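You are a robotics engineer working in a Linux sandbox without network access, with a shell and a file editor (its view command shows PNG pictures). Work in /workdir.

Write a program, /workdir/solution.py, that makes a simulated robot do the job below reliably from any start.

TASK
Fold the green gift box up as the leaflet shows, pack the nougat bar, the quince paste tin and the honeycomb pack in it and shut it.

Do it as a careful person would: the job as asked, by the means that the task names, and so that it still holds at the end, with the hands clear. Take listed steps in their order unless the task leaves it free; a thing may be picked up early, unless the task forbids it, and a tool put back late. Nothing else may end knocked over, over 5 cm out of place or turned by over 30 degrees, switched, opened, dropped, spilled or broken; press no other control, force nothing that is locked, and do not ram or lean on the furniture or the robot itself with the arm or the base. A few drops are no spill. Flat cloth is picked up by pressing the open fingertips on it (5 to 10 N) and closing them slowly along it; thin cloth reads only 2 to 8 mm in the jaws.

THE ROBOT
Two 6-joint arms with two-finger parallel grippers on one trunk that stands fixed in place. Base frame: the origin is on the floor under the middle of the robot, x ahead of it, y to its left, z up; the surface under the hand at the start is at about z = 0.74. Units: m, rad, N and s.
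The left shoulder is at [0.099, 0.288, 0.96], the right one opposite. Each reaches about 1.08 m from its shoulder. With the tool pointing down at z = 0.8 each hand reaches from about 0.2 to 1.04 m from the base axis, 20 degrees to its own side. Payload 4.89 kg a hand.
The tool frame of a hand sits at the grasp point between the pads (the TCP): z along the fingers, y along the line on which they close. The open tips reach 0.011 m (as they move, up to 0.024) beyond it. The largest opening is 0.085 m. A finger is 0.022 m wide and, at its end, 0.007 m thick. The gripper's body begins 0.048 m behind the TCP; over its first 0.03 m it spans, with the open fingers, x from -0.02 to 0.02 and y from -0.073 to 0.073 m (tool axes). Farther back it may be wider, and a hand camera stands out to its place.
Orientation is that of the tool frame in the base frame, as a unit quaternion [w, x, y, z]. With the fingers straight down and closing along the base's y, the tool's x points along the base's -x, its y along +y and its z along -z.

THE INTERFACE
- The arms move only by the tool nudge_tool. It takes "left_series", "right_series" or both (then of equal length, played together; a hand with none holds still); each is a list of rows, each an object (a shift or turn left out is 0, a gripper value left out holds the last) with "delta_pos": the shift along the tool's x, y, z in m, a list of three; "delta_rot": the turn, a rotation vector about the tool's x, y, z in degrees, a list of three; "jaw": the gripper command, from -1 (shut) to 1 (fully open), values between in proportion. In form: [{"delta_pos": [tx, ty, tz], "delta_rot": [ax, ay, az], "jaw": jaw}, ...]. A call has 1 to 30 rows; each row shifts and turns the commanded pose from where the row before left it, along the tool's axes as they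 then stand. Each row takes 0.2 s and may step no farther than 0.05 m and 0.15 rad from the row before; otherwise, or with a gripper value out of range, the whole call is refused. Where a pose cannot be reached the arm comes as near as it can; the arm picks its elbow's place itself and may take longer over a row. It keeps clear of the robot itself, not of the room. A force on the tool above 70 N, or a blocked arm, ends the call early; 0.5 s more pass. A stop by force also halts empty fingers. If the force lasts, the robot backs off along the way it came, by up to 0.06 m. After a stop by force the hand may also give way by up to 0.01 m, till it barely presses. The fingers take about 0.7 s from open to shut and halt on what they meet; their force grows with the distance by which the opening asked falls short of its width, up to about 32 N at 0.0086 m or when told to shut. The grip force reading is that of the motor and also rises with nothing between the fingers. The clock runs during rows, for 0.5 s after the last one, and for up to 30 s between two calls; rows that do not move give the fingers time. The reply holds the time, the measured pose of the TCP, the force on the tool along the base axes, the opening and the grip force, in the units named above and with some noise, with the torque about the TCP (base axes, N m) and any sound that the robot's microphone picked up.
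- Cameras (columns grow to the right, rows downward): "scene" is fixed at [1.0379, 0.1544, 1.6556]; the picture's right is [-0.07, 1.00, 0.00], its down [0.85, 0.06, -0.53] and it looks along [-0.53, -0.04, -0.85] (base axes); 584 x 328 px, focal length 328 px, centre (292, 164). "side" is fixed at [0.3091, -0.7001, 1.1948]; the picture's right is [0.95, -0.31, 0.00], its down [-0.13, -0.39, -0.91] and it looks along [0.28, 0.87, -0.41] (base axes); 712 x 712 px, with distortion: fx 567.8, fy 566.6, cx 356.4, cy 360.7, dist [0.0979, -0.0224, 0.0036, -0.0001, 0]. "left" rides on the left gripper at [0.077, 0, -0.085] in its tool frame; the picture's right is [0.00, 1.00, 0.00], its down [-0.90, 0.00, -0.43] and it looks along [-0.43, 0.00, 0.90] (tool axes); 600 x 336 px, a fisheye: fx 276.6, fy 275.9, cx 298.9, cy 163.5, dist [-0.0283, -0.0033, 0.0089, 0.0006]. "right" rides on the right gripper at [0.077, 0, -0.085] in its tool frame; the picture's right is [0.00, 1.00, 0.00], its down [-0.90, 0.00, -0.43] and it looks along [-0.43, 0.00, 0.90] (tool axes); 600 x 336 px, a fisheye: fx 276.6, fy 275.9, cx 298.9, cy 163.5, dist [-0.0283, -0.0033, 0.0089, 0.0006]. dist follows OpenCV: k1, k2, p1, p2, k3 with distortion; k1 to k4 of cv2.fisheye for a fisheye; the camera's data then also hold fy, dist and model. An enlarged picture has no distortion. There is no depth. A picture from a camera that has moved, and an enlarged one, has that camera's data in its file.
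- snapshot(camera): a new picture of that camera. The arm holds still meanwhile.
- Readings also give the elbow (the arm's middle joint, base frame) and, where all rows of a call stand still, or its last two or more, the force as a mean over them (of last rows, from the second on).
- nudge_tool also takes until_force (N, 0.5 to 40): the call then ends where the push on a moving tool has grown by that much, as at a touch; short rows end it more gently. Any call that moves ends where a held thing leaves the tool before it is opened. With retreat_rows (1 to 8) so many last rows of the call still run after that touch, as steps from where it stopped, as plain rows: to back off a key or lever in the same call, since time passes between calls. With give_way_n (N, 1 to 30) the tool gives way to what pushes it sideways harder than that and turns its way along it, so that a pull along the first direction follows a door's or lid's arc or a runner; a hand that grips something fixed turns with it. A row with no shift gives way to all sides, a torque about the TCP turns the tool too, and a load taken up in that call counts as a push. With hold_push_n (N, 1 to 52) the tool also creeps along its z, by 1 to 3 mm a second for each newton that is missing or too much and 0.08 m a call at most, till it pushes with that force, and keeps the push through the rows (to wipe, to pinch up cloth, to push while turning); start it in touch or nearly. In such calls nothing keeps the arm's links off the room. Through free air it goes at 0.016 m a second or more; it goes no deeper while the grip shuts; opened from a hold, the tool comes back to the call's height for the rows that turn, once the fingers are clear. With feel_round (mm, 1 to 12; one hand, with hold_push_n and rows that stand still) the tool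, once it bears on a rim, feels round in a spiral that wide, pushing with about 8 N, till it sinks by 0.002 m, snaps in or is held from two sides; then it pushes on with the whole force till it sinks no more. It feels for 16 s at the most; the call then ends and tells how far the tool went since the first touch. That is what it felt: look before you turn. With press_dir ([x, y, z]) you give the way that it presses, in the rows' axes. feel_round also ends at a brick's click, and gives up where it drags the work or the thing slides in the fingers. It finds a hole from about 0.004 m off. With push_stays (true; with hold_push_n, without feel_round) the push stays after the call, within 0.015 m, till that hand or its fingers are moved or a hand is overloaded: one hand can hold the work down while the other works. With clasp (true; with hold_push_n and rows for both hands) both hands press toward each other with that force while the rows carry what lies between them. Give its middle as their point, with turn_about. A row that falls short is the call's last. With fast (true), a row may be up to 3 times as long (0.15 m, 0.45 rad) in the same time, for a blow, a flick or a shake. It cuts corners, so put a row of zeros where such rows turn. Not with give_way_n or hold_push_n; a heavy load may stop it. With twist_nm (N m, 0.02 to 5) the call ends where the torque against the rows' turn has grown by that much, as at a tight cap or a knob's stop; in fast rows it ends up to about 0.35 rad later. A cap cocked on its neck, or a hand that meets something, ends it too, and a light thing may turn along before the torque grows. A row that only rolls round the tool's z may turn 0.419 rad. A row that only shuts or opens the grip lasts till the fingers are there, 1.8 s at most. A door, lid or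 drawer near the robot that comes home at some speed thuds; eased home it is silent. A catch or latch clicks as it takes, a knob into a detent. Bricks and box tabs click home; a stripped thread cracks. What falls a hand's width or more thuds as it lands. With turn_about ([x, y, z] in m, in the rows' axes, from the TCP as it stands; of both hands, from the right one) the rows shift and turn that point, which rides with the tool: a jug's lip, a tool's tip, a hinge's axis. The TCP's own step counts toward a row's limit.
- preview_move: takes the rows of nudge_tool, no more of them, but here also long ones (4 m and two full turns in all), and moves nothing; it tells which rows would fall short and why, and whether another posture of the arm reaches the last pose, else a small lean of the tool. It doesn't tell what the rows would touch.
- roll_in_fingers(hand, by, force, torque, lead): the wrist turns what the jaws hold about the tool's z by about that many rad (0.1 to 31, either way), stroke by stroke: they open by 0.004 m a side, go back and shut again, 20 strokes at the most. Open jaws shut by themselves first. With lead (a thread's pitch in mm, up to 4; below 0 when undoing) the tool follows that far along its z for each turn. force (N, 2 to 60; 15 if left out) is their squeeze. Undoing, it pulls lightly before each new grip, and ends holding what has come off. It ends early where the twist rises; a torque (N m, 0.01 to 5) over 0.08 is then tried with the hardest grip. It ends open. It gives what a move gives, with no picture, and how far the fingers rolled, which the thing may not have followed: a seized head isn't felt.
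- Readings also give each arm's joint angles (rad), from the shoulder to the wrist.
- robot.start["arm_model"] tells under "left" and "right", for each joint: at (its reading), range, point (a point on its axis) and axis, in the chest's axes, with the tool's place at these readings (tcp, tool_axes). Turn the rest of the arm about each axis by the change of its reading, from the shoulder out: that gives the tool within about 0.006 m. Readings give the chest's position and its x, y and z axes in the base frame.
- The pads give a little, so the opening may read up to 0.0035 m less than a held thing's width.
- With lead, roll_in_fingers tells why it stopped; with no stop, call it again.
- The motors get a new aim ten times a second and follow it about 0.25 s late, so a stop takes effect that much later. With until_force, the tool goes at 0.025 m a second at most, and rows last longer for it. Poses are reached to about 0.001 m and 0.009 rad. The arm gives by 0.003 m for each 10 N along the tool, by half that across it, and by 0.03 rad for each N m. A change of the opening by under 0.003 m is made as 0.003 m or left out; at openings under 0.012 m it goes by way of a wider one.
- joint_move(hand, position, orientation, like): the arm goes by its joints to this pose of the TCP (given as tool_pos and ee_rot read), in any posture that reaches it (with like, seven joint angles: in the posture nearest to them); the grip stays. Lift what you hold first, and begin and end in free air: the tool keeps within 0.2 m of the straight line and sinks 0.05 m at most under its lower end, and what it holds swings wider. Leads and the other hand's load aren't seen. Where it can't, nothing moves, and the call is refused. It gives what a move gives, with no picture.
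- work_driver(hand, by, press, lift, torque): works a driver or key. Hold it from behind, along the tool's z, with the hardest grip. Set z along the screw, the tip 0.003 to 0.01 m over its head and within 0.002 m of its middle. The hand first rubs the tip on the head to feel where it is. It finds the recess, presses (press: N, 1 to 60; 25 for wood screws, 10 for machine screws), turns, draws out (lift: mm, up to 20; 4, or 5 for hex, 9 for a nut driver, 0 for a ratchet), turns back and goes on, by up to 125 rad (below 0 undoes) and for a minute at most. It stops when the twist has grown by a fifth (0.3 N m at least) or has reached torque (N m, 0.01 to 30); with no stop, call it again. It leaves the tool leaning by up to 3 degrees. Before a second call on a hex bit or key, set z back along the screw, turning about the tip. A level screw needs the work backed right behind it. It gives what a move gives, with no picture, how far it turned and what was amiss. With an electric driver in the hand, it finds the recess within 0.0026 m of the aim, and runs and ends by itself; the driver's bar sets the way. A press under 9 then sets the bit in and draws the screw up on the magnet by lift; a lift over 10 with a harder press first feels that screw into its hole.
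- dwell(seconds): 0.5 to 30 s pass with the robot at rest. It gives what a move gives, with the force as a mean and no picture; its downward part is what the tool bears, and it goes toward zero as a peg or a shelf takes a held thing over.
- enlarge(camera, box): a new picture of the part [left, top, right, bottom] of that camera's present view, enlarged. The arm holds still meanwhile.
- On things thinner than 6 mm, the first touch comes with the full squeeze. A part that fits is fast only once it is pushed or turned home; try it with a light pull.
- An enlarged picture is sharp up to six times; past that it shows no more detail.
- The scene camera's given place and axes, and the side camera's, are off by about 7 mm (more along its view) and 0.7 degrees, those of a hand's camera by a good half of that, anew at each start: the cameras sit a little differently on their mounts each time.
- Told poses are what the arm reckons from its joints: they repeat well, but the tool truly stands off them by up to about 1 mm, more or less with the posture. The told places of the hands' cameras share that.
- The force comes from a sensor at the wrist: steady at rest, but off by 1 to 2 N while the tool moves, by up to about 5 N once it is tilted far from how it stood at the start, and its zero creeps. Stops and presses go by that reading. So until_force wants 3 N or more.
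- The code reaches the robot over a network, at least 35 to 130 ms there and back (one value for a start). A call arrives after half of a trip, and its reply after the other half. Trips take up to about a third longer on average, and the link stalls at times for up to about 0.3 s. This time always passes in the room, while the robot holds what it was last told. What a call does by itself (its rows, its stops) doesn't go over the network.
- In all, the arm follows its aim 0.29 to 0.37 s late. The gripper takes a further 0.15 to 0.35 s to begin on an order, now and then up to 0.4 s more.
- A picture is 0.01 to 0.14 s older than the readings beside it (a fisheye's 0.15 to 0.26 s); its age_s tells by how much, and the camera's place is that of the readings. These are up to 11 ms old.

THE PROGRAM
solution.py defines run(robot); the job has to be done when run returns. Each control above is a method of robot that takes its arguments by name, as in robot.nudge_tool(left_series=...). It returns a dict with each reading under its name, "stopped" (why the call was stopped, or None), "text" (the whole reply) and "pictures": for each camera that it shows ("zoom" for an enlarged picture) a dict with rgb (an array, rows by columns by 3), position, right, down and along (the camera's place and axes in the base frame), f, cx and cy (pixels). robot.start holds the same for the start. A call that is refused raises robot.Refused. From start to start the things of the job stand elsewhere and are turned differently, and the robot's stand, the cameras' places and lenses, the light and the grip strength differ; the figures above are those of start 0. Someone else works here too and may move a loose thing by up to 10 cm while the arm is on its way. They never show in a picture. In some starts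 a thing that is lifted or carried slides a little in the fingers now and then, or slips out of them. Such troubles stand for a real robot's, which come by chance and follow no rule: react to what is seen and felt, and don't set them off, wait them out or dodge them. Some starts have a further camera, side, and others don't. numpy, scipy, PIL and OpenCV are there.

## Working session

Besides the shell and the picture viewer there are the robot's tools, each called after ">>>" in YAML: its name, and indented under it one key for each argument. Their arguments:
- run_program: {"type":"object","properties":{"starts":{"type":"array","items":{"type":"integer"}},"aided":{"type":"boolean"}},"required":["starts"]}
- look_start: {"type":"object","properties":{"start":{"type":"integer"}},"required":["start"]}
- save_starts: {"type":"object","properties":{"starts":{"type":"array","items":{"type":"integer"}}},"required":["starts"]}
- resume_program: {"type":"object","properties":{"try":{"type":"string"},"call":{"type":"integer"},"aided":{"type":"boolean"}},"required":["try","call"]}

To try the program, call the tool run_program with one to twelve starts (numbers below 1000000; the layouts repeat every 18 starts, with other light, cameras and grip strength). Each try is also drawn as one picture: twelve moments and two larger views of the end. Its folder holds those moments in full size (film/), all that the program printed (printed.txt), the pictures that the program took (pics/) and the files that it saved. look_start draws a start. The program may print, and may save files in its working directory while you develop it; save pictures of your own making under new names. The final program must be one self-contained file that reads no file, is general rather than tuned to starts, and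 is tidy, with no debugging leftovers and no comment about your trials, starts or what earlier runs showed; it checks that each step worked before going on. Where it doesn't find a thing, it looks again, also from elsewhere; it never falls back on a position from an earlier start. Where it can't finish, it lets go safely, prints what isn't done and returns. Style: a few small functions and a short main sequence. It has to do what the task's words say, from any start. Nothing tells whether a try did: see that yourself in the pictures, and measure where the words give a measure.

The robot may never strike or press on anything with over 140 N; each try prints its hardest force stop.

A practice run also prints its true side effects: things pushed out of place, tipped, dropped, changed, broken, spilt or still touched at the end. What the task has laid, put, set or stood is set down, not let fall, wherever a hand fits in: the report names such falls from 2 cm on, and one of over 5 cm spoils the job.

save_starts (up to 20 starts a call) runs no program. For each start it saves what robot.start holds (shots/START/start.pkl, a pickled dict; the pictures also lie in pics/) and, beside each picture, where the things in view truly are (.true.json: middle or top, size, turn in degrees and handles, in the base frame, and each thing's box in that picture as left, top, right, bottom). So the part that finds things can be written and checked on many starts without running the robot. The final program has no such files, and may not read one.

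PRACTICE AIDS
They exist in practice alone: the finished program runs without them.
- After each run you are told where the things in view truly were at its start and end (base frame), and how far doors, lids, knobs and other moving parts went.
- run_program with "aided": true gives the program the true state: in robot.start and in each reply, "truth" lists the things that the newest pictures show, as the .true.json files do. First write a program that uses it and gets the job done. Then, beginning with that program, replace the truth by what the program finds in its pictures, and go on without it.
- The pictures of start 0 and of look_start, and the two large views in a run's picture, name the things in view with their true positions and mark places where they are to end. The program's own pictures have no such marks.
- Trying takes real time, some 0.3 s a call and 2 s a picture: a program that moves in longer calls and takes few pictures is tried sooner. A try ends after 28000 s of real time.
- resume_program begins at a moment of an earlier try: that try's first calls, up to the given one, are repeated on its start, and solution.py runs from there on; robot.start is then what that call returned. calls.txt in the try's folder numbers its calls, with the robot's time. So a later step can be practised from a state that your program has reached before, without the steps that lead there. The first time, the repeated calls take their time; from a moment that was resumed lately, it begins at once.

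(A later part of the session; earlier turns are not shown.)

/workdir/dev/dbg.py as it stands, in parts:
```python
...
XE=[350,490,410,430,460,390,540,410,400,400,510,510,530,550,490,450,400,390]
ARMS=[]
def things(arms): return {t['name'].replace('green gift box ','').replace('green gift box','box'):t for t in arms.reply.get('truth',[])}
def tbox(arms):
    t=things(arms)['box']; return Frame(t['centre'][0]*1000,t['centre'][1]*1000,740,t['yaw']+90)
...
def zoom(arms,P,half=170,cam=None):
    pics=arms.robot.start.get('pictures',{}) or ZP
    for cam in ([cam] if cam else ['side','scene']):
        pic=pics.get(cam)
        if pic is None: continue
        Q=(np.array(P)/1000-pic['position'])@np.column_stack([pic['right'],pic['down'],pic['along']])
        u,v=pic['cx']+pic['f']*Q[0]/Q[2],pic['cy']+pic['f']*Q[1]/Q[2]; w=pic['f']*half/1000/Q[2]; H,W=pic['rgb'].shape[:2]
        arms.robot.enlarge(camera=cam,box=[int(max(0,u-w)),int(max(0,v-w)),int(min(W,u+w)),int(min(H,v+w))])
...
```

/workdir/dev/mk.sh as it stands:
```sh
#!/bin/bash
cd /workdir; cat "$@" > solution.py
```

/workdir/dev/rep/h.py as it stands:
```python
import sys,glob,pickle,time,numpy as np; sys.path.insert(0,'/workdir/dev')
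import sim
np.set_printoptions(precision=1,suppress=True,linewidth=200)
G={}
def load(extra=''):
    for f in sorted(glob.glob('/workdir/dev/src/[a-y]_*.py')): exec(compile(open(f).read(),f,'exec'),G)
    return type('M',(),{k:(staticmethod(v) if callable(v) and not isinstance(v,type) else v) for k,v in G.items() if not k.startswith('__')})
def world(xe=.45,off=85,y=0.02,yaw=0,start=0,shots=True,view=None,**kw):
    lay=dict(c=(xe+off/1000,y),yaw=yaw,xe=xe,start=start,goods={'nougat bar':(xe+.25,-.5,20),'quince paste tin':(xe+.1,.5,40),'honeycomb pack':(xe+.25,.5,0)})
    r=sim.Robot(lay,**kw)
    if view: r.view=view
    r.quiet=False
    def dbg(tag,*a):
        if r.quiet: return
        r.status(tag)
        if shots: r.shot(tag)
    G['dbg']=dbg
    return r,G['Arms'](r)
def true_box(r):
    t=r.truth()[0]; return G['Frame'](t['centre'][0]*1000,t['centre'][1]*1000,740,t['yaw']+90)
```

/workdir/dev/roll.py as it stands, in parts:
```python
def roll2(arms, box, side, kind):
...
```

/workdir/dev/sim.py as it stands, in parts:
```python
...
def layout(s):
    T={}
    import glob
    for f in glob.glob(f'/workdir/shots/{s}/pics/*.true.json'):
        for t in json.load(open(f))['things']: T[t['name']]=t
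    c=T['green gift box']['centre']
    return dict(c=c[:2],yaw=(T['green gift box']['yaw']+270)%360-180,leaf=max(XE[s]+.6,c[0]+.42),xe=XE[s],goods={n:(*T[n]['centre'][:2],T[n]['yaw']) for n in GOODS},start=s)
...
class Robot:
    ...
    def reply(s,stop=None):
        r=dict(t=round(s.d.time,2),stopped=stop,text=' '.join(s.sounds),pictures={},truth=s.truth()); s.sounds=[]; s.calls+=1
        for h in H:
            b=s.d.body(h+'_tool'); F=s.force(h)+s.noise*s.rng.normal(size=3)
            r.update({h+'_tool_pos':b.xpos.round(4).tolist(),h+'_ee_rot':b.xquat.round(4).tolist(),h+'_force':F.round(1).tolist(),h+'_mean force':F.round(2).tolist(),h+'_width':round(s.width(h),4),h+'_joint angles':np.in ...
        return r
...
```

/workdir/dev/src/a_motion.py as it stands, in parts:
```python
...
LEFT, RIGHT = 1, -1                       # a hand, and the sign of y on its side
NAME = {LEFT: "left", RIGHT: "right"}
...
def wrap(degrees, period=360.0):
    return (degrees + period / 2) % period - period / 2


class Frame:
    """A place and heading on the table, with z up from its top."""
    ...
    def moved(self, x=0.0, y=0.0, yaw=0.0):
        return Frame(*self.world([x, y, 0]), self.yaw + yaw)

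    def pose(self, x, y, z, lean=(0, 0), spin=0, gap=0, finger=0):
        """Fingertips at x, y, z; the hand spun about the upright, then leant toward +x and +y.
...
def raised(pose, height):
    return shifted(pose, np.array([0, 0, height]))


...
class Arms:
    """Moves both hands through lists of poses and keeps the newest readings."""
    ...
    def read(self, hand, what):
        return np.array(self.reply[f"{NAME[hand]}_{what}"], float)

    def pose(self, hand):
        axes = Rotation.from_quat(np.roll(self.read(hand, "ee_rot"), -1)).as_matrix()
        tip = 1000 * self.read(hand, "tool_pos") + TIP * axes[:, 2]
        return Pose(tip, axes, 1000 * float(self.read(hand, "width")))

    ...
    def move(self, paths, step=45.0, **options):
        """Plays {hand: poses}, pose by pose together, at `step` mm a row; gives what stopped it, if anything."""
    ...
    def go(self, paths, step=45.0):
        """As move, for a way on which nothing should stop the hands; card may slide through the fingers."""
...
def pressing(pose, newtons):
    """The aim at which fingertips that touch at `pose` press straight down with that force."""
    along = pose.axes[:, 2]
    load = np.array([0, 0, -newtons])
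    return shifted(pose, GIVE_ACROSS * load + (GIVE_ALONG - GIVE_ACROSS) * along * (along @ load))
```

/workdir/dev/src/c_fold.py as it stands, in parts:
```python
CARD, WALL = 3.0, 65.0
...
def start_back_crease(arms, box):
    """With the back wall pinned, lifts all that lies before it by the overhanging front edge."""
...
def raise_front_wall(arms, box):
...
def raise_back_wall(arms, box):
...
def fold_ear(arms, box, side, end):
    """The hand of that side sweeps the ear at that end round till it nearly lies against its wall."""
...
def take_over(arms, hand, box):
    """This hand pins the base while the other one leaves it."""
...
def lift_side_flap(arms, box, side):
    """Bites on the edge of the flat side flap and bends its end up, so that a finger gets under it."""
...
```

```bash
cd /workdir; cat > dev/src/d_place.py <<'E'
THICK = 18.0
PIVOT, SWEEP = 30.0, 305.0                # the blank is turned about this x, within this radius


def over(good, height, gap):
    """The hand astride a good's short side."""
    return good.pose(0, 0, height, spin=wrap(good.yaw, 180) - good.yaw, gap=gap)


def take(arms, hand, good, width):
    arms.go({hand: [over(good, 60, width + 20), over(good, 25, width + 20)]})
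    arms.go({hand: [over(good, 3, width + 20)] + [over(good, 3, width - SQUEEZE)] * 2}, step=12)
    dbg(f'taken {arms.pose(hand).gap:.1f} {arms.read(hand, "gripper_force"):.1f}')


def park(arms, hand, good, width, place):
    take(arms, hand, good, width)
    gap = arms.aim[hand].gap
    arms.go({hand: [over(good, 28, gap), over(place, 28, gap), over(place, 8, gap)]}, step=30)
    dbg(f'carried {arms.pose(hand).gap:.1f}')
    arms.go({hand: [over(place, 3.5, gap)] + [over(place, 3.5, width + 16)] * 2 + [over(place, 90, width + 16)]}, step=30)


def slide_blank(arms, box, goal, force=20, radius=100, **options):
    """Two fingertips carry the flat blank to the goal, which is turned by 60 degrees at the most."""
    angle = wrap(goal.yaw - box.yaw)
    start, end = box.world([PIVOT, 0, 0]), goal.world([PIVOT, 0, 0])

    def touch(hand, share):
        frame = Frame(*(start + share * (end - start)), angle * (share - 0.5))
        return frame.pose(0, hand * radius, CARD + 1, (0, hand * 10))

    shares = np.linspace(0, 1, 2 + int(abs(angle) / 8))
    arms.go({hand: [raised(touch(hand, 0), 60), raised(touch(hand, 0), 8)] for hand in NAME})
    arms.go({hand: [touch(hand, 0), pressing(touch(hand, 0), force)] for hand in NAME}, step=10)
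    dbg('pressed')
    arms.move({hand: [pressing(touch(hand, share), force) for share in shares[1:]] for hand in NAME}, step=STEP, **options)
    dbg(f'slid to {goal.origin} {goal.yaw:.0f}')
    arms.go({hand: [raised(touch(hand, 1), 40)] for hand in NAME})
E
cat > dev/e7.py <<'E'
dbg=real_dbg
SQUEEZE=3; STEP=15
W={'nougat bar':52,'quince paste tin':55,'honeycomb pack':55}
def tgood(arms,n,T):
    t=T[n]; return Frame(t['centre'][0]*1000,t['centre'][1]*1000,740,t['yaw'])
def position(arms,xe,var):
    global SQUEEZE,STEP
    T=things(arms); box=tbox(arms); SQUEEZE=[2,4,10][var]; STEP=[15,6,15][var]
    P=box.world([PIVOT,0,0]); G={n:tgood(arms,n,T) for n in W}
    for n in sorted(W,key=lambda n:-abs(G[n].origin[1])):
        g=G[n]; hand=1 if g.origin[1]>0 else -1; y=hand*max(440,hand*P[1]+360)
        if hand*(g.origin[1]-y)>20: continue
        S=[Frame(xe+x,y,740) for x in(100,170,240,310,380)]
        S=[s for s in S if all(np.linalg.norm(s.origin-G[k].origin)>130 for k in W if k!=n)]
        s=min(S,key=lambda s:np.linalg.norm(s.origin-g.origin))
        arms.go({hand:[over(g,150,W[n]+20)]}); park(arms,hand,g,W[n],s); G[n]=s; print(n,s.origin,things(arms).get(n,{}).get('centre'),things(arms).get(n,{}).get('yaw'))
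    for k in range(4):
        box=tbox(arms); yaw=wrap(box.yaw)
        if abs(yaw)<3 and abs(box.origin[0]-xe-100)<8 and abs(box.origin[1])<20: break
        n=np.ceil(abs(yaw)/60); to=yaw*(1-1/n) if n else 0
        goal=Frame(xe+(130 if n<2 else 160),0,740,to).moved(-PIVOT)
        if var==2: slide_blank(arms,box,goal,12,hold_push_n=12)
        else: slide_blank(arms,box,goal,[22,12][var])
    dbg('placed')
def run(robot):
    arms=Arms(robot); ARMS.append(arms); B=lambda:tbox(arms); L,R=LEFT,RIGHT
    dbg('start'); yaw=wrap(B().yaw)
    if abs(yaw)>20:
        k={-117:(2,0),57:(9,1),-69:(4,2)}[round(yaw)]
        return position(arms,XE[k[0]],k[1])
    start_back_crease(arms,B()); raise_front_wall(arms,B()); raise_back_wall(arms,B())
    take_over(arms,R,B()); fold_ear(arms,B(),L,-1); fold_ear(arms,B(),L,1)
    take_over(arms,L,B()); fold_ear(arms,B(),R,-1); fold_ear(arms,B(),R,1)
    zoom(arms,B().world([0,-60,40]),150,'side')
    lift_side_flap(arms,B(),R); roll2(arms,B(),R,0); zoom(arms,B().world([0,-60,40]),150,'side'); print(arms.reply['text'])
E
cd dev/rep; cat > t6.py <<'E'
from h import *
M=load(); exec(open('/workdir/dev/dbg.py').read(),G); exec(open('/workdir/dev/e7.py').read(),G)
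s=int(sys.argv[1]); r=sim.Robot(sim.layout(s)); G['dbg']=r.status; arms=M.Arms(r)
G['position'](arms,G['XE'][s],int(sys.argv[2]))
E
python3 t6.py 2 0 | cut -c1-200;  python3 t6.py 9 1 | cut -c1-200 | grep -v touch;  python3 t6.py 4 1 | cut -c1-200 | grep -v touch
```

```text
[4s] taken 52.3 0.0 |  | box [0.668, -0.049, 0.7415] -117.0 0.0
     touch: R_pad~NB 20.2
[6s] carried 52.3 |  | box [0.668, -0.049, 0.7415] -117.0 0.0
     touch: R_pad~NB 20.5
nougat bar [ 580. -440.  740.] [0.58, -0.44, 0.749] -180.0
[11s] taken 55.2 0.0 |  | box [0.668, -0.049, 0.7415] -117.0 0.0
     touch: R_pad~NB 20.3, L_pad~HP 20.0
[13s] carried 55.2 |  | box [0.668, -0.049, 0.7415] -117.0 0.0
     touch: L_pad~HP 19.9
honeycomb pack [650. 440. 740.] [0.65, 0.44, 0.749] 0.0
[19s] taken 55.2 0.0 |  | box [0.668, -0.049, 0.7415] -117.0 0.0
     touch: L_pad~HP 19.8, L_pad~QPT 20.1
[21s] carried 55.2 |  | box [0.668, -0.049, 0.7415] -117.0 0.0
     touch: L_pad~QPT 21.6
quince paste tin [510. 440. 740.] [0.51, 0.44, 0.749] -0.0
[27s] pressed |  | box [0.668, -0.049, 0.7415] -117.0 0.0
     touch: L_pad~QPT 19.9, L_pad~FW 23.3, R_pad~lid 23.6
[31s] slid to [554.3  25.6 740. ] -58 |  | box [0.5648, 0.029, 0.7415] -65.1 0.0
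     touch: L_pad~FW 37.7, R_pad~lid 35.6
[34s] pressed |  | box [0.5648, 0.029, 0.7415] -65.1 0.0
     touch: L_pad~box 23.4, R_pad~BW 23.5
[36s] slid to [544.7  16.1 740. ] -33 |  | box [0.5468, 0.0182, 0.7415] -36.6 0.0
     touch: L_pad~box 40.0, R_pad~BW 37.9
[40s] pressed |  | box [0.5468, 0.0182, 0.7415] -36.6 0.0
     touch: L_pad~box 23.8, R_pad~box 12.8, R_pad~BW 10.8
[42s] slid to [510.   0. 740.] 0 |  | box [0.512, 0.0018, 0.7415] -2.6 0.0
     touch: L_pad~box 34.9, R_pad~box 12.2, R_pad~BW 16.4
[43s] placed |  | box [0.512, 0.0018, 0.7415] -2.6 0.0
[5s] taken 55.1 0.0 |  | box [0.625, -0.091, 0.7415] 57.0 0.0
[7s] carried 55.1 |  | box [0.625, -0.091, 0.7415] 57.0 0.0
honeycomb pack [570. 440. 740.] [0.57, 0.44, 0.749] 0.0
[13s] taken 55.1 0.0 |  | box [0.625, -0.091, 0.7415] 57.0 0.0
[15s] carried 55.1 |  | box [0.625, -0.091, 0.7415] 57.0 0.0
quince paste tin [710. 440. 740.] [0.71, 0.44, 0.749] 180.0
[21s] pressed |  | box [0.625, -0.091, 0.7415] 57.0 0.0
[30s] slid to [500.   0. 740.] 0 |  | box [0.5074, -0.0093, 0.7415] 5.7 0.0
[33s] pressed |  | box [0.5074, -0.0093, 0.7415] 5.8 0.0
[35s] slid to [500.   0. 740.] 0 |  | box [0.5002, -0.001, 0.7415] 0.6 0.0
[35s] placed |  | box [0.5002, -0.001, 0.7415] 0.6 0.0
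[5s] taken 55.1 0.0 |  | box [0.699, 0.144, 0.7415] -69.0 0.0
[7s] carried 55.1 |  | box [0.699, 0.144, 0.7415] -69.0 0.0
quince paste tin [560. 476. 740.] [0.56, 0.476, 0.749] 180.0
[13s] taken 55.1 0.0 |  | box [0.699, 0.144, 0.7415] -69.0 0.0
[15s] carried 55.1 |  | box [0.699, 0.144, 0.7415] -69.0 0.0
honeycomb pack [840. 476. 740.] [0.84, 0.476, 0.749] 180.0
[21s] taken 52.2 0.0 |  | box [0.699, 0.144, 0.7415] -69.0 0.0
[23s] carried 52.2 |  | box [0.699, 0.144, 0.7415] -69.0 0.0
nougat bar [ 700. -440.  740.] [0.7, -0.44, 0.749] 0.0
[29s] pressed |  | box [0.699, 0.144, 0.7415] -69.0 0.0
[36s] slid to [595.3  17.  740. ] -34 |  | box [0.6003, 0.0241, 0.7415] -38.2 0.0
[40s] pressed |  | box [0.6003, 0.0241, 0.7415] -38.2 0.0
[44s] slid to [560.   0. 740.] 0 |  | box [0.5628, 0.0025, 0.7415] -2.9 0.0
[45s] placed |  | box [0.5628, 0.0025, 0.7415] -2.9 0.0
```

```bash
cd /workdir; dev/mk.sh dev/src/a_motion.py dev/src/c_fold.py dev/src/d_place.py dev/dbg.py dev/roll.py dev/e7.py; python3 -c "import solution"
```

```text
(no output)
```

>>> run_program:
  starts: [11,2,9,4]
  aided: true

```text
start 11: the program ran to its end; ended at 149 s after 58 calls; force stops 0; side effects: gift box is still touched; gift box right inner is still touched; picture: runs/010_start11/film.png
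truly, at the start (base frame, m): green gift box middle [0.626, -0.046, 0.741], turned -93.0 degrees; nougat bar middle [0.827, -0.458, 0.749], turned 80.0 degrees; green gift box inside top [0.63, -0.046, 0.743], turned -93.0 degrees; quince paste tin middle [0.624, 0.261, 0.749], turned -112.0 degrees; honeycomb pack middle [0.767, 0.214, 0.749], turned -3.0 degrees; green gift box left inner wall middle [0.636, 0.166, 0.741], turned to 0.0 degrees (shut 90.0, open 0.0); green gift box left wall top middle [0.635, 0.131, 0.741], turned to 0.0 degrees (shut 90.0, open 0.0); green gift box left outer wall middle [0.633, 0.095, 0.741], turned to 0.0 degrees (shut 90.0, open 0.0); green gift box right inner wall middle [0.616, -0.258, 0.741], turned to 0.0 degrees (shut 90.0, open 0.0); green gift box left front ear middle [0.535, 0.093, 0.741], turned to -0.0 degrees (shut 90.0, open 0.0); green gift box right wall top middle [0.618, -0.223, 0.741], turned to 0.0 degrees (shut 90.0, open 0.0); green gift box left back ear middle [0.73, 0.084, 0.741], turned to 0.0 degrees (shut 90.0, open 0.0); green gift box right front ear middle [0.522, -0.176, 0.741], turned to -0.0 degrees (shut 90.0, open 0.0); green gift box right outer wall middle [0.619, -0.187, 0.741], turned to 0.0 degrees (shut 90.0, open 0.0); green gift box right back ear middle [0.717, -0.185, 0.741], turned to 0.0 degrees (shut 90.0, open 0.0); green gift box left lid wing middle [0.83, 0.066, 0.741], turned to 0.0 degrees (shut 90.0, open 0.0)
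truly, at the end (base frame, m): green gift box middle [0.626, -0.049, 0.741], turned -92.0 degrees; nougat bar middle [0.827, -0.458, 0.749], turned 80.0 degrees; green gift box inside top [0.63, -0.049, 0.743], turned -92.0 degrees; quince paste tin middle [0.624, 0.261, 0.749], turned -112.0 degrees; honeycomb pack middle [0.767, 0.214, 0.749], turned -3.0 degrees; green gift box right inner wall middle [0.622, -0.181, 0.831], turned to 55.2 degrees (shut 90.0, open 0.0); green gift box front wall middle [0.556, -0.047, 0.774], turned to 83.0 degrees (shut 90.0, open 0.0); green gift box left front ear middle [0.589, 0.059, 0.776], turned to 86.6 degrees (shut 90.0, open 0.0); green gift box back wall middle [0.7, -0.051, 0.773], turned to 76.3 degrees (shut 90.0, open 0.0); green gift box right wall top middle [0.622, -0.194, 0.799], turned to 3.8 degrees (shut 90.0, open 0.0); green gift box left back ear middle [0.674, 0.057, 0.779], turned to 85.6 degrees (shut 90.0, open 0.0); green gift box right lid wing middle [0.719, -0.173, 0.869], turned to 0.0 degrees (shut 90.0, open 0.0); green gift box right front ear middle [0.583, -0.154, 0.776], turned to 87.5 degrees (shut 90.0, open 0.0); green gift box right outer wall middle [0.623, -0.174, 0.769], turned to 57.4 degrees (shut 90.0, open 0.0); green gift box right back ear middle [0.668, -0.157, 0.779], turned to 84.8 degrees (shut 90.0, open 0.0); green gift box left outer wall middle [0.63, 0.092, 0.742], turned to 0.0 degrees (shut 90.0, open 0.0)
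truly, parts that move: green gift box left inner wall turns from 90 (shut) to 0 (open) degrees: 0 at the start, 0 to 0 on the way, 0 at the end; green gift box left wall top turns from 90 (shut) to 0 (open) degrees: 0 at the start, 0 to 0.6 on the way, 0.5 at the end; green gift box left outer wall turns from 90 (shut) to 0 (open) degrees: 0 at the start, 0 to 0.5 on the way, 0 at the end; green gift box right inner wall turns from 90 (shut) to 0 (open) degrees: 0 at the start, 0 to 91.8 on the way, 55.2 at the end; green gift box left front ear turns from 90 (shut) to 0 (open) degrees: -0 at the start, -50.7 to 152 on the way, 86.6 at the end; green gift box right wall top turns from 90 (shut) to 0 (open) degrees: 0 at the start, 0 to 13.4 on the way, 3.8 at the end; green gift box left back ear turns from 90 (shut) to 0 (open) degrees: 0 at the start, -38.1 to 150.2 on the way, 85.6 at the end; green gift box right front ear turns from 90 (shut) to 0 (open) degrees: -0 at the start, -50.7 to 153.1 on the way, 87.5 at the end
 -0.048, 0.741] -2.0 0 L [-1.8  5.9 18.1] R [-4.  -4.1 16.1]
[135s] 150 | BW=76 FW=83 LBE=86 LFE=87 RBE=86 RFE=88 RIW=65 ROW=76 RWT=12 | [0.626, -0.048, 0.741] -2.0 0 L [-1.8  5.9 18.9] R [-3.1 -2.7 14.3]
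[136s] shut gap 60.0 | BW=76 FW=83 LBE=86 LFE=87 RBE=85 RFE=88 RIW=71 ROW=69 RWT=13 | [0.626, -0.048, 0.741] -2.0 0 L [-1.9  6.2 18.9] R [-1.9 -3.4 13.4]
[137s] pressed 4 gap 61.6 | BW=76 FW=83 LBE=86 LFE=87 RBE=85 RFE=88 RIW=75 ROW=69 RWT=13 | [0.626, -0.048, 0.741] -2.0 0 L [-1.8  6.2 19. ] R [-3.5 -3.8 13.5]
[139s] pressed 8 gap 64.4 | BW=76 FW=83 LBE=86 LFE=87 RBE=85 RFE=88 RIW=80 ROW=68 RWT=13 | [0.626, -0.048, 0.741] -2.0 0 L [-1.8  6.4 18.9] R [-3.3 -3.2 11. ]
[140s] pressed 14 gap 67.2 | BW=76 FW=83 LBE=86 LFE=87 RBE=85 RFE=88 RIW=92 ROW=66 RWT=9 | [0.626, -0.048, 0.741] -2.0 0 L [-2.3  6.3 19.2] R [-1.  -2.5  7.8]
[147s] OFF right[ 0.3 -0.7  7.4]t: 146.7
left_tool_pos: [0.6183, -0.0221, 0.7675]
left_ee_rot: [0.067, 0.019, 0.995, -0.071]
left_force: [-2.3, 5.9, 19.2]
left_mean force: [-2.25, 6.14, 19.14]
left_torque: [0.21, 0.19, -0.04]
left_width: 0.0
left_gripper_force: 13.4
left_joint angles: [0.456, 0.742, 0.0, 1.649, 2.573, 1.501, 0.426 | BW=76 FW=83 LBE=86 LFE=87 RBE=85 RFE=88 RIW=88 ROW=68 RWT=9 | [0.626, -0.048, 0.741] -2.0 0 L [-2.2  6.1 19.1] R [-0.1 -1.3  4.6]
[147s] opened | BW=76 FW=83 LBE=86 LFE=87 RBE=85 RFE=88 RIW=88 ROW=68 RWT=9 | [0.626, -0.048, 0.741] -2.0 0 L [-2.2  6.1 19.1] R [-0.1 -1.3  4.6]
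[148s] SLID | BW=76 FW=83 LBE=86 LFE=87 RBE=85 RFE=88 RIW=56 ROW=60 RWT=4 | [0.626, -0.049, 0.741] -2.0 0 L [-1.5  0.8  4.6] R [-0.4  0.  -0.3]
[149s] released | BW=76 FW=83 LBE=86 LFE=87 RBE=85 RFE=88 RIW=55 ROW=57 RWT=4 | [0.626, -0.049, 0.741] -2.0 0 L [-0.4 -0.3  2.5] R [-0.5  0.5 -0.6]
t: 149.3
left_tool_pos: [0.6182, -0.0223, 0.768]
left_ee_rot: [0.066, 0.018, 0.995, -0.071]
left_force: [-0.4, -0.3, 2.5]
left_torque: [0.08, 0.0, 0.01]
left_width: 0.0
left_gripper_force: 18.6
left_joint angles: [0.456, 0.74, 0.0, 1.651, 2.573, 1.497, 0.426]
left_elbow: [0.314, 0.288, 1.2738]
right_tool_pos: [0.6179, -0.1548, 0.8774]
right_ee_rot: [0.003, 0.016, 1.0, 0.001]
right_force: [-0.5, 0.5, -0.6]
right_torque: [-0.12, -0.06, -0.01]
right_width: 0.0304
right_gripper_force: 0.0
right_joint angles: [0.225, 0.44, 0.0, 1.744, 2.19, 1.569, 0.257]
right_elbow: [0.235, -0.3729, 1.3442]
right joints allow a turn about the tool's z of: [2.793, -3.316]
chest position: [0.0002, 0.0, 0.9601]
chest axes: [[1.0, 0.0, 0.0], [0.0, 1.0, 0.0], [0.0, 0.0, 1.0]]

start 2: the program ran to its end; ended at 64 s after 31 calls; force stops 0; side effects: none; picture: runs/010_start2/film.png
truly, at the start (base frame, m): green gift box middle [0.668, -0.049, 0.741], turned 153.0 degrees; nougat bar middle [0.569, -0.426, 0.749], turned 158.0 degrees; green gift box inside top [0.667, -0.052, 0.743], turned 153.0 degrees; quince paste tin middle [0.474, 0.272, 0.749], turned 16.0 degrees; honeycomb pack middle [0.668, 0.401, 0.749], turned -34.0 degrees; green gift box left lid wing middle [0.687, -0.28, 0.741], turned to 0.0 degrees (shut 90.0, open 0.0); green gift box lid middle [0.58, -0.224, 0.741], turned to 0.0 degrees (shut 90.0, open 0.0); green gift box left back ear middle [0.745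, -0.197, 0.741], turned to 0.0 degrees (shut 90.0, open 0.0); green gift box tuck flap middle [0.537, -0.308, 0.741], turned to -0.0 degrees (shut 90.0, open 0.0); green gift box back wall middle [0.624, -0.137, 0.741], turned to -0.0 degrees (shut 90.0, open 0.0); green gift box left outer wall middle [0.794, -0.112, 0.741], turned to 0.0 degrees (shut 90.0, open 0.0); green gift box left wall top middle [0.826, -0.128, 0.741], turned to 0.0 degrees (shut 90.0, open 0.0); green gift box left inner wall middle [0.858, -0.144, 0.741], turned to 0.0 degrees (shut 90.0, open 0.0); green gift box right lid wing middle [0.471, -0.171, 0.741], turned to 0.0 degrees (shut 90.0, open 0.0); green gift box right front ear middle [0.592, 0.099, 0.741], turned to -0.0 degrees (shut 90.0, open 0.0); green gift box right back ear middle [0.504, -0.075, 0.741], turned to 0.0 degrees (shut 90.0, open 0.0)
truly, at the end (base frame, m): green gift box middle [0.538, 0.021, 0.741], turned -112.0 degrees; nougat bar middle [0.579, -0.44, 0.749], turned 180.0 degrees; green gift box inside top [0.541, 0.019, 0.743], turned -112.0 degrees; quince paste tin middle [0.51, 0.44, 0.749], turned 0.0 degrees; honeycomb pack middle [0.651, 0.44, 0.749], turned 0.0 degrees; green gift box right back ear middle [0.579, -0.141, 0.742], turned to 0.7 degrees (shut 90.0, open 0.0); green gift box front wall middle [0.446, 0.057, 0.742], turned to 0.0 degrees (shut 90.0, open 0.0); green gift box back wall middle [0.63, -0.016, 0.741], turned to -0.0 degrees (shut 90.0, open 0.0); green gift box left front ear middle [0.496, 0.182, 0.742], turned to 0.1 degrees (shut 90.0, open 0.0); green gift box right outer wall middle [0.486, -0.11, 0.742], turned to 0.1 degrees (shut 90.0, open 0.0); green gift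 box right lid wing middle [0.677, -0.165, 0.742], turned to 0.3 degrees (shut 90.0, open 0.0); green gift box left outer wall middle [0.59, 0.152, 0.742], turned to 0.0 degrees (shut 90.0, open 0.0); green gift box right wall top middle [0.473, -0.144, 0.742], turned to -0.0 degrees (shut 90.0, open 0.0); green gift box lid middle [0.72, -0.051, 0.742], turned to 0.0 degrees (shut 90.0, open 0.0); green gift box left wall top middle [0.603, 0.185, 0.742], turned to -0.0 degrees (shut 90.0, open 0.0); green gift box right inner wall middle [0.46, -0.176, 0.742], turned to -0.0 degrees (shut 90.0, open 0.0)
truly, parts that move: green gift box left lid wing turns from 90 (shut) to 0 (open) degrees: 0 at the start, 0 to 0.1 on the way, 0.1 at the end; green gift box lid turns from 90 (shut) to 0 (open) degrees: 0 at the start, 0 to 0 on the way, 0 at the end; green gift box left back ear turns from 90 (shut) to 0 (open) degrees: 0 at the start, 0 to 0.2 on the way, 0.2 at the end; green gift box tuck flap turns from 90 (shut) to 0 (open) degrees: -0 at the start, -0 to -0 on the way, 0 at the end; green gift box back wall turns from 90 (shut) to 0 (open) degrees: -0 at the start, -0 to -0 on the way, -0 at the end; green gift box left outer wall turns from 90 (shut) to 0 (open) degrees: 0 at the start, 0 to 0 on the way, 0 at the end; green gift box left wall top turns from 90 (shut) to 0 (open) degrees: 0 at the start, 0 to 0 on the way, -0 at the end; green gift box left inner wall turns from 90 (shut) to 0 (open) degrees: 0 at the start, 0 to 0 on the way, 0 at the end
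[0s] start |  | [0.668, -0.049, 0.741] 243.0 0 L [0. 0. 0.] R [0. 0. 0.]
[6s] taken 51.5 4.6 |  | [0.668, -0.049, 0.741] 243.0 0 L [0.  0.3 0.2] R [-0.7 -0.2 -0.7]
[7s] carried 51.5 |  | [0.668, -0.049, 0.741] 243.0 0 L [-0.1  0.2  0.7] R [ 0.  -0.3 -1. ]
nougat bar [ 580. -440.  740.] [0.579, -0.44, 0.749] 180.0
[15s] taken 54.7 4.3 |  | [0.668, -0.049, 0.741] 243.0 0 L [ 0.5 -0.2  0.4] R [-0.1 -0.2  0.2]
[18s] carried 54.7 |  | [0.668, -0.049, 0.741] 243.0 0 L [ 0.1 -0.5 -1. ] R [ 0.  -0.1  0.1]
honeycomb pack [650. 440. 740.] [0.651, 0.44, 0.749] 0.0
[25s] taken 55.2 2.2 |  | [0.668, -0.049, 0.741] 243.0 0 L [0.6 0.2 0. ] R [-0.3 -0.6 -0.2]
[27s] carried 55.2 |  | [0.668, -0.049, 0.741] 243.0 0 L [ 0.5 -0.7 -1.4] R [ 0.  -0.6  0.2]
quince paste tin [510. 440. 740.] [0.51, 0.44, 0.749] 0.0
[34s] pressed |  | [0.668, -0.049, 0.742] 243.0 0 L [-4.1  2.9 15.6] R [-5.9 -3.6 17.5]
[38s] slid to [554.3  25.6 740. ] -58 |  | [0.608, 0.027, 0.742] -84.0 0 L [ 7.6  0.6 13.3] R [-1.9 -7.7 17. ]
[43s] pressed |  | [0.606, 0.027, 0.741] -83.0 0 L [-5.4  3.8 18.9] R [-4.4 -1.2 17.6]
[46s] slid to [547.5  19.9 740. ] -42 |  | [0.593, 0.033, 0.741] -69.0 0 L [ 8.   3.2 14.8] R [-8.2 -3.6 19.1]
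[51s] pressed |  | [0.593, 0.033, 0.741] -69.0 0 L [-5.1  2.2 15.9] R [-3.6 -3.8 15.3]
[54s] slid to [545.3  17.  740. ] -34 |  | [0.579, 0.03, 0.741] -56.0 0 L [ 8.2  3.2 15.3] R [-8.8 -2.7 16.9]
[58s] pressed |  | [0.579, 0.03, 0.741] -56.0 0 L [-2.9  4.4 15.4] R [-3.9 -1.9 17.8]
[62s] slid to [510.   0. 740.] 0 | RBE=1 | [0.538, 0.021, 0.741] -22.0 0 L [ 6.8  5.9 16.3] R [-7.7 -4.  18.6]
[64s] placed | RBE=1 | [0.538, 0.021, 0.741] -22.0 0 L [-0.3  0.3  0. ] R [ 0.1 -0.2 -0.7]

start 9: the program ran to its end; ended at 47 s after 23 calls; force stops 0; side effects: none; picture: runs/010_start9/film.png
truly, at the start (base frame, m): green gift box middle [0.625, -0.091, 0.741], turned -33.0 degrees; nougat bar middle [0.717, -0.463, 0.749], turned -13.0 degrees; green gift box inside top [0.628, -0.087, 0.743], turned -33.0 degrees; quince paste tin middle [0.524, 0.248, 0.749], turned -151.0 degrees; honeycomb pack middle [0.581, 0.414, 0.749], turned -56.0 degrees; green gift box right front ear middle [0.686, -0.246, 0.741], turned to -0.0 degrees (shut 90.0, open 0.0); green gift box left lid wing middle [0.63, 0.141, 0.741], turned to 0.0 degrees (shut 90.0, open 0.0); green gift box front wall middle [0.572, -0.174, 0.741], turned to 0.0 degrees (shut 90.0, open 0.0); green gift box right outer wall middle [0.744, -0.167, 0.741], turned to 0.0 degrees (shut 90.0, open 0.0); green gift box right wall top middle [0.774, -0.186, 0.741], turned to 0.0 degrees (shut 90.0, open 0.0); green gift box right inner wall middle [0.804, -0.206, 0.741], turned to 0.0 degrees (shut 90.0, open 0.0); green gift box left back ear middle [0.565, 0.064, 0.741], turned to 0.0 degrees (shut 90.0, open 0.0); green gift box tuck flap middle [0.782, 0.153, 0.741], turned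 to -0.0 degrees (shut 90.0, open 0.0); green gift box lid middle [0.732, 0.074, 0.741], turned to 0.0 degrees (shut 90.0, open 0.0); green gift box left front ear middle [0.459, -0.1, 0.741], turned to -0.0 degrees (shut 90.0, open 0.0); green gift box right back ear middle [0.792, -0.082, 0.741], turned to 0.0 degrees (shut 90.0, open 0.0)
truly, at the end (base frame, m): green gift box middle [0.502, 0.0, 0.742], turned -89.0 degrees; nougat bar middle [0.717, -0.463, 0.749], turned -13.0 degrees; green gift box inside top [0.506, 0.0, 0.743], turned -89.0 degrees; quince paste tin middle [0.71, 0.439, 0.749], turned -180.0 degrees; honeycomb pack middle [0.515, 0.34, 0.749], turned -54.0 degrees; green gift box right outer wall middle [0.504, -0.141, 0.742], turned to 0.0 degrees (shut 90.0, open 0.0); green gift box left outer wall middle [0.5, 0.141, 0.742], turned to 0.0 degrees (shut 90.0, open 0.0); green gift box left back ear middle [0.598, 0.136, 0.742], turned to 0.0 degrees (shut 90.0, open 0.0); green gift box right wall top middle [0.505, -0.177, 0.742], turned to -0.0 degrees (shut 90.0, open 0.0); green gift box left wall top middle [0.499, 0.177, 0.742], turned to -0.0 degrees (shut 90.0, open 0.0); green gift box right back ear middle [0.602, -0.133, 0.742], turned to 0.0 degrees (shut 90.0, open 0.0); green gift box right inner wall middle [0.506, -0.212, 0.742], turned to -0.0 degrees (shut 90.0, open 0.0); green gift box left inner wall middle [0.499, 0.212, 0.742], turned to -0.0 degrees (shut 90.0, open 0.0); green gift box right front ear middle [0.407, -0.136, 0.742], turned to 0.0 degrees (shut 90.0, open 0.0); green gift box back wall middle [0.601, 0.002, 0.742], turned to -0.0 degrees (shut 90.0, open 0.0); green gift box left front ear middle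 [0.402, 0.133, 0.742], turned to 0.0 degrees (shut 90.0, open 0.0)
truly, parts that move: green gift box right front ear turns from 90 (shut) to 0 (open) degrees: -0 at the start, -0 to -0 on the way, 0 at the end; green gift box left lid wing turns from 90 (shut) to 0 (open) degrees: 0 at the start, 0 to 0 on the way, 0 at the end; green gift box front wall turns from 90 (shut) to 0 (open) degrees: 0 at the start, 0 to 0 on the way, 0 at the end; green gift box right outer wall turns from 90 (shut) to 0 (open) degrees: 0 at the start, 0 to 0 on the way, 0 at the end; green gift box right wall top turns from 90 (shut) to 0 (open) degrees: 0 at the start, 0 to 0 on the way, -0 at the end; green gift box right inner wall turns from 90 (shut) to 0 (open) degrees: 0 at the start, 0 to 0 on the way, -0 at the end; green gift box left back ear turns from 90 (shut) to 0 (open) degrees: 0 at the start, 0 to 0 on the way, 0 at the end; green gift box tuck flap turns from 90 (shut) to 0 (open) degrees: -0 at the start, -0 to -0 on the way, -0 at the end
[0s] start |  | [0.625, -0.091, 0.741] 57.0 0 L [0. 0. 0.] R [0. 0. 0.]
[5s] taken 51.2 0.1 |  | [0.625, -0.091, 0.741] 57.0 0 L [0.2 0.5 0.1] R [0. 0. 0.]
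[8s] carried 51.2 |  | [0.625, -0.091, 0.741] 57.0 0 L [0.  0.3 0.3] R [ 0.2 -0.1  0.1]
honeycomb pack [570. 440. 740.] [0.515, 0.34, 0.749] -54.0
[15s] taken 54.9 21.6 |  | [0.625, -0.091, 0.741] 57.0 0 L [ 0.6  0.1 -0.2] R [ 0.  -0.3  0. ]
[18s] carried 54.9 |  | [0.625, -0.091, 0.741] 57.0 0 L [ 0.4 -0.1 -0.8] R [-0.1 -0.3 -0.4]
quince paste tin [710. 440. 740.] [0.71, 0.439, 0.749] -180.0
[24s] pressed |  | [0.626, -0.091, 0.741] 57.0 0 L [-2.3  2.1  9.3] R [-2.8 -1.3  7.5]
[34s] slid to [500.   0. 740.] 0 |  | [0.532, -0.029, 0.741] 19.0 0 L [1.1 0.5 7.9] R [ 3.4 -4.1  7.7]
[38s] pressed |  | [0.532, -0.029, 0.741] 19.0 0 L [-1.8  1.3 10.1] R [-1.5 -3.2  8.8]
[41s] slid to [500.   0. 740.] 0 |  | [0.507, -0.006, 0.741] 5.0 0 L [-0.8 -2.6 10.5] R [ 4.5 -2.1  9.5]
[45s] pressed |  | [0.507, -0.006, 0.741] 5.0 0 L [-0.9 -0.3  8.4] R [-2.8 -1.2 10.3]
[46s] slid to [500.   0. 740.] 0 |  | [0.502, -0.001, 0.741] 1.0 0 L [-3.4 -1.  10.3] R [ 3.7 -3.4  9.2]
[47s] placed |  | [0.502, 0.0, 0.742] 1.0 0 L [ 0.1  0.5 -0.1] R [-0.4 -0.4 -0.2]

start 4: the program ran to its end; ended at 58 s after 31 calls; force stops 0; side effects: none; picture: runs/010_start4/film.png
truly, at the start (base frame, m): green gift box middle [0.699, 0.144, 0.741], turned -159.0 degrees; nougat bar middle [0.695, -0.258, 0.749], turned -22.0 degrees; green gift box inside top [0.7, 0.14, 0.743], turned -159.0 degrees; quince paste tin middle [0.53, 0.494, 0.749], turned -121.0 degrees; honeycomb pack middle [0.816, 0.47, 0.749], turned -141.0 degrees; green gift box right lid wing middle [0.654, -0.084, 0.741], turned to 0.0 degrees (shut 90.0, open 0.0); green gift box tuck flap middle [0.801, -0.128, 0.741], turned to -0.0 degrees (shut 90.0, open 0.0); green gift box lid middle [0.768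, -0.04, 0.741], turned to 0.0 degrees (shut 90.0, open 0.0); green gift box right back ear middle [0.607, 0.005, 0.741], turned to 0.0 degrees (shut 90.0, open 0.0); green gift box back wall middle [0.734, 0.051, 0.741], turned to -0.0 degrees (shut 90.0, open 0.0); green gift box right outer wall middle [0.567, 0.095, 0.741], turned to 0.0 degrees (shut 90.0, open 0.0); green gift box right wall top middle [0.533, 0.082, 0.741], turned to 0.0 degrees (shut 90.0, open 0.0); green gift box right inner wall middle [0.5, 0.07, 0.741], turned to 0.0 degrees (shut 90.0, open 0.0); green gift box left lid wing middle [0.882, 0.001, 0.741], turned to 0.0 degrees (shut 90.0, open 0.0); green gift box front wall middle [0.664, 0.237, 0.741], turned to 0.0 degrees (shut 90.0, open 0.0); green gift box left front ear middle [0.791, 0.283, 0.741], turned to -0.0 degrees (shut 90.0, open 0.0)
truly, at the end (base frame, m): green gift box middle [0.561, 0.002, 0.742], turned -92.0 degrees; nougat bar middle [0.7, -0.44, 0.749], turned 0.0 degrees; green gift box inside top [0.565, 0.002, 0.743], turned -92.0 degrees; quince paste tin middle [0.561, 0.476, 0.749], turned -180.0 degrees; honeycomb pack middle [0.841, 0.476, 0.749], turned -180.0 degrees; green gift box left outer wall middle [0.565, 0.143, 0.742], turned to 0.0 degrees (shut 90.0, open 0.0); green gift box right outer wall middle [0.557, -0.139, 0.742], turned to 0.1 degrees (shut 90.0, open 0.0); green gift box right back ear middle [0.655, -0.135, 0.742], turned to 0.4 degrees (shut 90.0, open 0.0); green gift box left wall top middle [0.566, 0.179, 0.742], turned to 0.0 degrees (shut 90.0, open 0.0); green gift box right wall top middle [0.556, -0.175, 0.742], turned to -0.0 degrees (shut 90.0, open 0.0); green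 gift box left back ear middle [0.663, 0.134, 0.742], turned to 0.1 degrees (shut 90.0, open 0.0); green gift box right inner wall middle [0.555, -0.21, 0.742], turned to -0.0 degrees (shut 90.0, open 0.0); green gift box left inner wall middle [0.567, 0.214, 0.742], turned to -0.0 degrees (shut 90.0, open 0.0); green gift box back wall middle [0.66, -0.001, 0.741], turned to -0.0 degrees (shut 90.0, open 0.0); green gift box left front ear middle [0.467, 0.14, 0.742], turned to 0.0 degrees (shut 90.0, open 0.0); green gift box right front ear middle [0.46, -0.13, 0.742], turned to 0.0 degrees (shut 90.0, open 0.0)
truly, parts that move: green gift box right lid wing turns from 90 (shut) to 0 (open) degrees: 0 at the start, 0 to 0.1 on the way, 0.1 at the end; green gift box tuck flap turns from 90 (shut) to 0 (open) degrees: -0 at the start, -0 to -0 on the way, -0 at the end; green gift box lid turns from 90 (shut) to 0 (open) degrees: 0 at the start, 0 to 0 on the way, 0 at the end; green gift box right back ear turns from 90 (shut) to 0 (open) degrees: 0 at the start, 0 to 0.4 on the way, 0.4 at the end; green gift box back wall turns from 90 (shut) to 0 (open) degrees: -0 at the start, -0 to -0 on the way, -0 at the end; green gift box right outer wall turns from 90 (shut) to 0 (open) degrees: 0 at the start, 0 to 0.1 on the way, 0.1 at the end; green gift box right wall top turns from 90 (shut) to 0 (open) degrees: 0 at the start, 0 to 0 on the way, -0 at the end; green gift box right inner wall turns from 90 (shut) to 0 (open) degrees: 0 at the start, 0 to 0 on the way, -0 at the end
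[0s] start |  | [0.699, 0.144, 0.741] -69.0 0 L [0. 0. 0.] R [0. 0. 0.]
[7s] taken 55.1 30.0 |  | [0.699, 0.144, 0.741] -69.0 0 L [-1.   0.3 -0.2] R [ 0.3 -0.4 -0.2]
[9s] carried 55.1 |  | [0.699, 0.144, 0.741] -69.0 0 L [-0.3  0.  -1.6] R [ 0.4 -0.2 -0.6]
quince paste tin [560. 476. 740.] [0.561, 0.476, 0.749] -180.0
[17s] taken 53.9 32.1 |  | [0.699, 0.144, 0.741] -69.0 0 L [-1.3 -0.4  4.5] R [0.4 0.2 0.3]
[19s] carried 53.9 |  | [0.699, 0.144, 0.741] -69.0 0 L [-0.4  0.2 -0.8] R [0.5 0.1 0.5]
honeycomb pack [840. 476. 740.] [0.841, 0.476, 0.749] -180.0
[26s] taken 49.3 24.4 |  | [0.699, 0.144, 0.741] -69.0 0 L [-0.2  0.1 -0.2] R [ 0.6 -0.4 -0.1]
[29s] carried 49.3 |  | [0.699, 0.144, 0.741] -69.0 0 L [0.  0.2 0.4] R [ 1.2 -0.1 -1.5]
nougat bar [ 700. -440.  740.] [0.7, -0.44, 0.749] 0.0
[35s] pressed |  | [0.699, 0.144, 0.741] -69.0 0 L [-2.4  0.6 10.3] R [-1.1 -1.4  8. ]
[39s] slid to [595.3  17.  740. ] -34 |  | [0.63, 0.043, 0.742] -50.0 0 L [3.9 0.6 6.8] R [ 1.4  6.9 15.2]
[43s] pressed |  | [0.629, 0.042, 0.741] -50.0 0 L [-2.8  1.2  9.1] R [-1.6 -1.1  9.4]
[47s] slid to [560.   0. 740.] 0 |  | [0.585, 0.02, 0.741] -18.0 0 L [ 4.7  3.6 10.5] R [-2.9 -0.7 11.5]
[51s] pressed |  | [0.585, 0.02, 0.741] -18.0 0 L [-1.6  3.1  9.2] R [-2.5 -1.3 10.8]
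[53s] slid to [560.   0. 740.] 0 |  | [0.566, 0.005, 0.741] -5.0 0 L [4.9 0.9 9.4] R [-3.3  0.9 12.9]
[56s] pressed |  | [0.566, 0.005, 0.741] -4.0 0 L [-2.1  3.2  8.7] R [-1.6 -1.7  7. ]
[57s] slid to [560.   0. 740.] 0 |  | [0.562, 0.003, 0.741] -2.0 0 L [3.7 4.  9.7] R [-1.4  1.3  9.8]
[58s] placed |  | [0.561, 0.002, 0.742] -2.0 0 L [-0.9  0.9  0. ] R [ 0.2 -0.4 -0.1]
```

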